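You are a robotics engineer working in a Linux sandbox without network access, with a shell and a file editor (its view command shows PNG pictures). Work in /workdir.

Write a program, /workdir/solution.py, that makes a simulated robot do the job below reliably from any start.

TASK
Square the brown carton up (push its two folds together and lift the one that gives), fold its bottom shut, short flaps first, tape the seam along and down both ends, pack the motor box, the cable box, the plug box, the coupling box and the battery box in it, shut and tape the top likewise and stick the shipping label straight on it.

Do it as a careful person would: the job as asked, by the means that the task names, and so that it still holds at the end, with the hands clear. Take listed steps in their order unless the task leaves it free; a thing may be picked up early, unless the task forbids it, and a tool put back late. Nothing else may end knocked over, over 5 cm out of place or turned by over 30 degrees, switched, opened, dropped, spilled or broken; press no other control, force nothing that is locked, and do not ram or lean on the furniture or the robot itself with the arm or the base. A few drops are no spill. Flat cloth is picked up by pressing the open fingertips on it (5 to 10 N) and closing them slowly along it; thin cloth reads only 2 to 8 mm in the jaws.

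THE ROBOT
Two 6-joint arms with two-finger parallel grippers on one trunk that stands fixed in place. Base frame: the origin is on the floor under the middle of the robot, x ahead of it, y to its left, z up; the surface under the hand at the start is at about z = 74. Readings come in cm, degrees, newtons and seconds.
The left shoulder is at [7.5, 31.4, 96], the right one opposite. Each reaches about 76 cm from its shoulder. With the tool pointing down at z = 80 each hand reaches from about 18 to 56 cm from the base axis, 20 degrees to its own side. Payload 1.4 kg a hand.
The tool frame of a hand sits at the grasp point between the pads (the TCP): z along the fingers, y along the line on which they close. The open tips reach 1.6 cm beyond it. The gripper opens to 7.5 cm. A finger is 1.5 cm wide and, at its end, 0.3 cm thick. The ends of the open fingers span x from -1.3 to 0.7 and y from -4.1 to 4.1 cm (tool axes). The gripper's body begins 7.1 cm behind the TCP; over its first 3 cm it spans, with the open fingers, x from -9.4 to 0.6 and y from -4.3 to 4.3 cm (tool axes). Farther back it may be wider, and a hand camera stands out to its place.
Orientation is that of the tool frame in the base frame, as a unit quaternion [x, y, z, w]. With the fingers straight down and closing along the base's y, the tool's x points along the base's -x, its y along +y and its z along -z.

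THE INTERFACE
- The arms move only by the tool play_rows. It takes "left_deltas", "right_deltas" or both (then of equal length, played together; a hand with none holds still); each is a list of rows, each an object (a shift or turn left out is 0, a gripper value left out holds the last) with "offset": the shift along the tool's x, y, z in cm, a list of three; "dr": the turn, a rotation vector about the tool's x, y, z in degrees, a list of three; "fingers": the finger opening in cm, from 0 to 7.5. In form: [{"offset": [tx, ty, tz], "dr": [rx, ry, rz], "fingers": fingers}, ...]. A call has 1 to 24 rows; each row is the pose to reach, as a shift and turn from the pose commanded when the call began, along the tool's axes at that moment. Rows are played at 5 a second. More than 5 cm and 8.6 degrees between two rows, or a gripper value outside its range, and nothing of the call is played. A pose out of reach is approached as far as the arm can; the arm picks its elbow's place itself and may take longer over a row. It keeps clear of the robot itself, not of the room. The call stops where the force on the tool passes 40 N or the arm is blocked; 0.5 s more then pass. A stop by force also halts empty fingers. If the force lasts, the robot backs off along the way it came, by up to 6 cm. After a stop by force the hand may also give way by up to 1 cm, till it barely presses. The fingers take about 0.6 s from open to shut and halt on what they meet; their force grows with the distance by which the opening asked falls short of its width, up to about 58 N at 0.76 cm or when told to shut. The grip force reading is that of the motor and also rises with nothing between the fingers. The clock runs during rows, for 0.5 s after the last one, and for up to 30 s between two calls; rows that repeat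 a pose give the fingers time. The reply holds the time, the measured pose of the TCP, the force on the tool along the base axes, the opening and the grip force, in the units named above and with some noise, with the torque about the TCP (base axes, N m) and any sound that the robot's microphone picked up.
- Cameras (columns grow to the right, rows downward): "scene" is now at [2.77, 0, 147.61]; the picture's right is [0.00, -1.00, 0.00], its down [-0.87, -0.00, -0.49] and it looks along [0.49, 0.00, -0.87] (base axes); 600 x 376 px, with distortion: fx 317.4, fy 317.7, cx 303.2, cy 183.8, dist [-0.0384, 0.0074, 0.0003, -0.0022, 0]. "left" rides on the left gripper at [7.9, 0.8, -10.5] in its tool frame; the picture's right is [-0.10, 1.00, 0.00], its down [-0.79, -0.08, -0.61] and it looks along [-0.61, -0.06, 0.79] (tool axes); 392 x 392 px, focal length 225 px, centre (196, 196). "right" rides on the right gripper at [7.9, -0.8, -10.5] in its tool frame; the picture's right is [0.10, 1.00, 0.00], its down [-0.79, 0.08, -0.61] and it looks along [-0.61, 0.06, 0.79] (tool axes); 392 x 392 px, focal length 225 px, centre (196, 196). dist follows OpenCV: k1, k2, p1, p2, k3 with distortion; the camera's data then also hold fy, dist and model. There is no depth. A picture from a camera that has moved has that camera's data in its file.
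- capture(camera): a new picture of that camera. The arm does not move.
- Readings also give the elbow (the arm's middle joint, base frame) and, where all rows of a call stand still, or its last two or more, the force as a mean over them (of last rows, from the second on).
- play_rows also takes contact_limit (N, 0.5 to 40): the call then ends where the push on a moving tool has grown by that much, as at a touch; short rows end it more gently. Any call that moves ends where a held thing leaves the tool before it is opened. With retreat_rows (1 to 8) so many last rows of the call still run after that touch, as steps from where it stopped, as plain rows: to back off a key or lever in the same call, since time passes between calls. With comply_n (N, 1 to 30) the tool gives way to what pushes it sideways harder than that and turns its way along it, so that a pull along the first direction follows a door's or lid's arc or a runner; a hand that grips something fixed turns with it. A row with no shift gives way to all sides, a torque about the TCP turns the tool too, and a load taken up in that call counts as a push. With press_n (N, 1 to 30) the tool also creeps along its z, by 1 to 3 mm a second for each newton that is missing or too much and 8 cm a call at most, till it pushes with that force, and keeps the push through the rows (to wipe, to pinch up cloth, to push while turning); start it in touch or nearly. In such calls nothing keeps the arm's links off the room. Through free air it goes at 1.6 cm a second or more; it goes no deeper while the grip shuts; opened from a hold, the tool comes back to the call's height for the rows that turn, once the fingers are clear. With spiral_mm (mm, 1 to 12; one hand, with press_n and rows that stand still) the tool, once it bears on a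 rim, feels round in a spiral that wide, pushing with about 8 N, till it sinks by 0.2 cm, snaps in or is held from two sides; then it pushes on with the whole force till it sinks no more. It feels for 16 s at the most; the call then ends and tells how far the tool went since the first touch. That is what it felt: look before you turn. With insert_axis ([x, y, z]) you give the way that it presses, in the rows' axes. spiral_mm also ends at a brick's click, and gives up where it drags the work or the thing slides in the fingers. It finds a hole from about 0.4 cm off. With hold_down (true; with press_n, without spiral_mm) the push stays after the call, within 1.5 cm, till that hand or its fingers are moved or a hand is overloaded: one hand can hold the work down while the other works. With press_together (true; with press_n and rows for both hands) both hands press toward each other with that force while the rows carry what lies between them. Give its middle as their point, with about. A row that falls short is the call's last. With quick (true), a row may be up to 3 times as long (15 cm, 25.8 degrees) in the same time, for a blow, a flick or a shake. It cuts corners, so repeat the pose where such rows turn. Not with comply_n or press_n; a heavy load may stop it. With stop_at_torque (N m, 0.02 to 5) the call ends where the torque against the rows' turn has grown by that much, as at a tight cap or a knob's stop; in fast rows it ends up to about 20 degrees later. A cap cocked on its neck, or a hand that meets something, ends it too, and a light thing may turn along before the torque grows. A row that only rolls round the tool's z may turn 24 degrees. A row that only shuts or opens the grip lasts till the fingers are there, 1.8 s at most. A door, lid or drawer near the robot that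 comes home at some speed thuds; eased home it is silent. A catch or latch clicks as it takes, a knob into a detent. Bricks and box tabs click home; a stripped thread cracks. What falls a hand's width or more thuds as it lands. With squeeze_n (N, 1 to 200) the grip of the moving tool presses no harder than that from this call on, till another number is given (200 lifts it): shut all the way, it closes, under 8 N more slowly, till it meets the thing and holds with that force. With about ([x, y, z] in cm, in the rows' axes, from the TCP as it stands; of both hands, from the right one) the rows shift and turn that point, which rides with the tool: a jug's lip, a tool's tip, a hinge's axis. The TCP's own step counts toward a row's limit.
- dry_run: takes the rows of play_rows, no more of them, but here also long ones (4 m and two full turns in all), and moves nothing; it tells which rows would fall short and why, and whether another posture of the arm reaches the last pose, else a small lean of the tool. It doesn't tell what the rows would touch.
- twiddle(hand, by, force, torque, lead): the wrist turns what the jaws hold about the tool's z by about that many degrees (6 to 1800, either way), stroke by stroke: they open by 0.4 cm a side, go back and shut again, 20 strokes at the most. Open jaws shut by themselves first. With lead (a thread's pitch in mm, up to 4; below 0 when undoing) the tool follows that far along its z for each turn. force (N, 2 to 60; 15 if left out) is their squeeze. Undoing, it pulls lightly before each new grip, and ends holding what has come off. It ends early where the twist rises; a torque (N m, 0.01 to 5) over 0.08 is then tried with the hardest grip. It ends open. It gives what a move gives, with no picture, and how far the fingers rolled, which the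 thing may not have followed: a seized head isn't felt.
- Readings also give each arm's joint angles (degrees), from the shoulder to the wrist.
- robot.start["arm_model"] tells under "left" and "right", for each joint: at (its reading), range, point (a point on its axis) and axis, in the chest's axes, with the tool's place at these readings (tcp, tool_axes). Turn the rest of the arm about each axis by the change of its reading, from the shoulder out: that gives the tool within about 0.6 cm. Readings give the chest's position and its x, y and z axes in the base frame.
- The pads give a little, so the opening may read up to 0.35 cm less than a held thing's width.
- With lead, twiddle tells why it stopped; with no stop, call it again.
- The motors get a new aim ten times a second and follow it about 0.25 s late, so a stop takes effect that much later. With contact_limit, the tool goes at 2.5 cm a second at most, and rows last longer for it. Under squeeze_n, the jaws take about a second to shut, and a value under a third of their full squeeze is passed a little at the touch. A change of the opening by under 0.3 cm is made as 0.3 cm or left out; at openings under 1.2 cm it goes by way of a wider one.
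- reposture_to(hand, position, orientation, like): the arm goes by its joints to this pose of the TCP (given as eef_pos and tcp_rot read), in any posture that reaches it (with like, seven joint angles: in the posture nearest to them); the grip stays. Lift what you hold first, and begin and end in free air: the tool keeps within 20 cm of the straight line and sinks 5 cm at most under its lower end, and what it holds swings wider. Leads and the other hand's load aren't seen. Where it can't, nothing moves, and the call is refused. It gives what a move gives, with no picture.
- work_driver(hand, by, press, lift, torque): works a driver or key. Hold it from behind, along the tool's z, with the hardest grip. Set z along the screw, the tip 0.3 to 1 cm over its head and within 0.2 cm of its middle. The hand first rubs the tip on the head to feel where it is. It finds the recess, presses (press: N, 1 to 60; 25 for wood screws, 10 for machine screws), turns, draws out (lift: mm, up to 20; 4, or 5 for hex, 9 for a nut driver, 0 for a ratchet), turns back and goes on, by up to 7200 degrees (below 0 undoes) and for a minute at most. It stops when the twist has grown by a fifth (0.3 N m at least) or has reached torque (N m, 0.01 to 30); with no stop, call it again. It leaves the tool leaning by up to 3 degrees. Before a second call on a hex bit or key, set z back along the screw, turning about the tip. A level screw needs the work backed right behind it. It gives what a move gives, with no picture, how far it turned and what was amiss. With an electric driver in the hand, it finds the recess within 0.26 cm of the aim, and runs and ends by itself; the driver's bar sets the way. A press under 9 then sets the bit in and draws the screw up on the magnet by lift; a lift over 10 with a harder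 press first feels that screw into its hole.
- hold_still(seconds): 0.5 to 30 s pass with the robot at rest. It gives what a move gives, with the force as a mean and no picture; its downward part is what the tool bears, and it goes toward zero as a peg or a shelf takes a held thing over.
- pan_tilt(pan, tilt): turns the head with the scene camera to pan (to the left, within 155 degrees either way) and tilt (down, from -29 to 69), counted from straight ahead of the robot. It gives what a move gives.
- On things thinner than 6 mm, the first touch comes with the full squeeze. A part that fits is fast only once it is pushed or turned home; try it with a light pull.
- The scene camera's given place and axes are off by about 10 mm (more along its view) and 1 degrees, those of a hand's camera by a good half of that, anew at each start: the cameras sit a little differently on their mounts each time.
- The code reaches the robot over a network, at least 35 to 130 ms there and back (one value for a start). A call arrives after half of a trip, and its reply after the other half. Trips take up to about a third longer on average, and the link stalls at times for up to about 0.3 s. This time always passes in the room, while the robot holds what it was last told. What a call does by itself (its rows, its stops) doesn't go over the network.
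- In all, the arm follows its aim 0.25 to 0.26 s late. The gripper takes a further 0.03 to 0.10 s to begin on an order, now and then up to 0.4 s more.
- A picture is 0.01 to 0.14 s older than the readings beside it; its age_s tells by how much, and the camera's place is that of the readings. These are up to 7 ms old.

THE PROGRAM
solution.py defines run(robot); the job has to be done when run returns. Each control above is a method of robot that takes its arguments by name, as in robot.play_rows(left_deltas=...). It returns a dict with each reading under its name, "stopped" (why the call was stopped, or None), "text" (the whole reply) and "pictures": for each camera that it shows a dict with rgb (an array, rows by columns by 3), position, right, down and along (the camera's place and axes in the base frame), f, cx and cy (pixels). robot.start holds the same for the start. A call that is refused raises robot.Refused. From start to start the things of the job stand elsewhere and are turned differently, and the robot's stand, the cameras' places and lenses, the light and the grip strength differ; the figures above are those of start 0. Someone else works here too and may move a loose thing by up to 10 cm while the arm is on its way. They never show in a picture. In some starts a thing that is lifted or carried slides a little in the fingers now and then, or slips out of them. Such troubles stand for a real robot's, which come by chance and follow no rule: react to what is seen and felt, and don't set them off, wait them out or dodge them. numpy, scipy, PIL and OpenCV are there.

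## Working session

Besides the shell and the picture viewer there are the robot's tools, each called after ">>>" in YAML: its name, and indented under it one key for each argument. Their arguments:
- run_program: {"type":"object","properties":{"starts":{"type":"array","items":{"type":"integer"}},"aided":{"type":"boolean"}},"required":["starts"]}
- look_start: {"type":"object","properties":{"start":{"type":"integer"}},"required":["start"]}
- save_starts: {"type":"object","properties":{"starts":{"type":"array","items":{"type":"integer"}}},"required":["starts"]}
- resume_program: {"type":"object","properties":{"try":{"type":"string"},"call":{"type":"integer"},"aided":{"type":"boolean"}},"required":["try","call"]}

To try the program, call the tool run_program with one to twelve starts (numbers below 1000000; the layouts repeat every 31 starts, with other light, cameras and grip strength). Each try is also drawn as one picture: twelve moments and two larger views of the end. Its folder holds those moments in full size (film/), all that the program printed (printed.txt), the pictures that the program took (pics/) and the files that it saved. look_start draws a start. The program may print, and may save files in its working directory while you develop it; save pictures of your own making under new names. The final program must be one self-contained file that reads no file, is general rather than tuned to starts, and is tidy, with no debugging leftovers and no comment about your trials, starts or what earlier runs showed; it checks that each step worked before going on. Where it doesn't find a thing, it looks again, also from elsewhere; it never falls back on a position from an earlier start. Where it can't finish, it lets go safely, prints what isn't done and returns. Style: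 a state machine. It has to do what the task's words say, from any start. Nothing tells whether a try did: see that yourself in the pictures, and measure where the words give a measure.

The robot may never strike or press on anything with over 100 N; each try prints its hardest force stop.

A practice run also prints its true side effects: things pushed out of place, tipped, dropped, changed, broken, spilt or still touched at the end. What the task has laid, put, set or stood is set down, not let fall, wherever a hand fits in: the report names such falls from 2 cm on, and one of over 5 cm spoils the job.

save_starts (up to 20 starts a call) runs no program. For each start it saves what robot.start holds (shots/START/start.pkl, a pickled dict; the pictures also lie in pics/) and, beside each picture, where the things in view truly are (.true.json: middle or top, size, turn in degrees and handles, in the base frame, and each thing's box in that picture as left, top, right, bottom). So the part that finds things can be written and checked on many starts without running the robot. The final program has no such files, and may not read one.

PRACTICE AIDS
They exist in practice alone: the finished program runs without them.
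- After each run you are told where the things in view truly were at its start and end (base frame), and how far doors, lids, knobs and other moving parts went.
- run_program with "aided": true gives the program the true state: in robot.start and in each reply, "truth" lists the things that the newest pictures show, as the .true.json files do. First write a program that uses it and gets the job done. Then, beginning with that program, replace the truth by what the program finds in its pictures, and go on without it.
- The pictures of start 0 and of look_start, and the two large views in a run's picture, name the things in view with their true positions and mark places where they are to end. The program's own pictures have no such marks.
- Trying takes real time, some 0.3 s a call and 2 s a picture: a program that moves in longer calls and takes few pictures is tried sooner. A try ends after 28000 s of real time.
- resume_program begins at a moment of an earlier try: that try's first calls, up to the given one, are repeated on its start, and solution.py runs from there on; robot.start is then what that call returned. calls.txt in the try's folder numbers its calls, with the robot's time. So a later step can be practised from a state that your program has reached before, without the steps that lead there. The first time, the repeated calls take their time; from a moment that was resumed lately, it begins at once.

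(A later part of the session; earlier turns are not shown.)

>>> run_program:
  starts: [48]
  aided: true

```text
start 48: the program ran to its end; ended at 12 s after 12 calls; force stops 0; side effects: none; picture: runs/064_start48/film.png
truly, at the start (base frame, cm): brown carton middle [39.0, 8.5, 74.2], turned -90.0 degrees; motor box middle [26.4, 36.3, 76.1], turned -177.0 degrees; brown carton inside top [34.5, 8.5, 82.8], turned -90.0 degrees; cable box middle [61.4, 12.4, 75.8], turned 146.0 degrees; plug box middle [38.8, 33.5, 75.6], turned -85.0 degrees; coupling box middle [60.5, 40.1, 76.0], turned -95.0 degrees; battery box middle [65.4, 28.4, 75.3], turned -27.0 degrees; shipping label middle [64.5, -33.0, 81.5], turned -90.0 degrees; brown carton back bottom flap middle [29.6, -8.5, 75.2], turned to 0.0 degrees (shut 90.0, open 0.0); brown carton front bottom flap middle [29.6, 8.5, 74.2], turned to 0.0 degrees (shut 90.0, open 0.0); brown carton left bottom flap middle [30.0, 12.0, 74.9], turned to 0.0 degrees (shut 90.0, open 0.0); brown carton back wall middle [39.0, -8.5, 75.2], turned to 178.0 degrees (shut 90.0, open 0.0); brown carton left wall middle [39.0, 12.0, 74.9], turned to 2.0 degrees (shut 90.0, open 0.0); brown carton left top flap middle [48.0, 12.0, 74.9], turned to 0.0 degrees (shut 90.0, open 0.0); brown carton back top flap middle [48.4, -8.5, 75.2], turned to 0.0 degrees (shut 90.0, open 0.0); brown carton front top flap middle [48.4, 8.5, 74.2], turned to 0.0 degrees (shut 90.0, open 0.0)
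truly, at the end (base frame, cm): brown carton middle [39.0, 8.5, 74.2], turned -90.0 degrees; motor box middle [26.4, 36.3, 76.1], turned -177.0 degrees; brown carton inside top [34.5, 8.5, 82.8], turned -90.0 degrees; cable box middle [61.4, 12.4, 75.8], turned 146.0 degrees; plug box middle [38.8, 33.5, 75.6], turned -85.0 degrees; coupling box middle [60.5, 40.1, 76.0], turned -95.0 degrees; battery box middle [65.4, 28.4, 75.3], turned -27.0 degrees; shipping label middle [64.5, -33.0, 81.5], turned -90.0 degrees; brown carton back bottom flap middle [29.6, -8.5, 75.2], turned to 0.0 degrees (shut 90.0, open 0.0); brown carton front bottom flap middle [29.6, 8.5, 74.2], turned to 0.0 degrees (shut 90.0, open 0.0); brown carton left bottom flap middle [30.0, 12.0, 74.9], turned to 0.0 degrees (shut 90.0, open 0.0); brown carton back wall middle [39.0, -8.5, 75.2], turned to 178.0 degrees (shut 90.0, open 0.0); brown carton left wall middle [39.0, 12.0, 74.9], turned to 2.0 degrees (shut 90.0, open 0.0); brown carton back top flap middle [48.4, -8.5, 75.2], turned to 0.0 degrees (shut 90.0, open 0.0); brown carton front top flap middle [48.4, 8.5, 74.2], turned to 0.0 degrees (shut 90.0, open 0.0); brown carton left top flap middle [48.0, 12.0, 74.9], turned to 0.0 degrees (shut 90.0, open 0.0)
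truly, parts that move: brown carton back bottom flap turns from 90 (shut) to 0 (open) degrees: 0 at the start, 0 to 0 on the way, 0 at the end; brown carton front bottom flap turns from 90 (shut) to 0 (open) degrees: 0 at the start, 0 to 0 on the way, 0 at the end; brown carton left bottom flap turns from 90 (shut) to 0 (open) degrees: 0 at the start, 0 to 0 on the way, 0 at the end; brown carton back wall turns from 90 (shut) to 0 (open) degrees: 178 at the start, 178 to 178 on the way, 178 at the end; brown carton left wall turns from 90 (shut) to 0 (open) degrees: 2 at the start, 2 to 2 on the way, 2 at the end; brown carton left top flap turns from 90 (shut) to 0 (open) degrees: 0 at the start, 0 to 0 on the way, 0 at the end; brown carton back top flap turns from 90 (shut) to 0 (open) degrees: 0 at the start, 0 to 0 on the way, 0 at the end; brown carton front top flap turns from 90 (shut) to 0 (open) degrees: 0 at the start, 0 to 0 on the way, 0 at the end
zero 1.0 [35.67, 27.88, 95.7] None {'stopped': None}
rep [23.29 50.62 95.22] 2.4 [23.24, 50.51, 95.16] [ 0.2  1.1 -0.9  1.2  0.4  0.8] {'stopped': None}
 zero 3.3 [23.29, 50.69, 95.13] [ 0.1  1.1 -0.9  0.8  0.4  0.6] {'stopped': None}
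rep [23.29 50.62 95.22] 4.1 [23.28, 50.69, 95.13] [ 0.1  1.1 -0.9  0.8  0.4  0.6] {'stopped': None}
 zero 5.1 [23.28, 50.68, 95.12] [ 0.1  1.1 -0.8  0.8  0.4  0.6] {'stopped': None}
rep [ 74.97  55.11 110.78] 6.7 [74.63, 54.16, 110.35] [ 0.6 -1.7  1.8  2.6 -0.2 -0.1] {'stopped': None}
 zero 7.7 [74.75, 54.28, 111.59] [ 0.5 -1.5  0.7  1.3 -0.2 -0.1] {'stopped': None}
fwd 8.5 [75.43, 54.53, 112.7] None {'stopped': None, 'left hand out of reach, approached as far as the arm can': 'row 1 (row 1: the arm is stretched; short by 1.5 cm and 0.0 degrees)'}
back 10.0 [66.64, 51.44, 108.78] [  0.5 -28.8  52.2 -20.5  -0.2  -0.1] {'stopped': None}
rep [23.29 50.62 95.22] 11.3 [24.5, 52.11, 95.18] [ 0.1  1.1 -0.9 -3.6  0.4  0.4] {'stopped': None}
 zero 12.3 [23.71, 51.24, 95.15] [-0.1  1.1 -0.9 -0.8  0.3  0.4] {'stopped': None}
['stopped', 'text', 'taken', 'truth', 'pictures']
```

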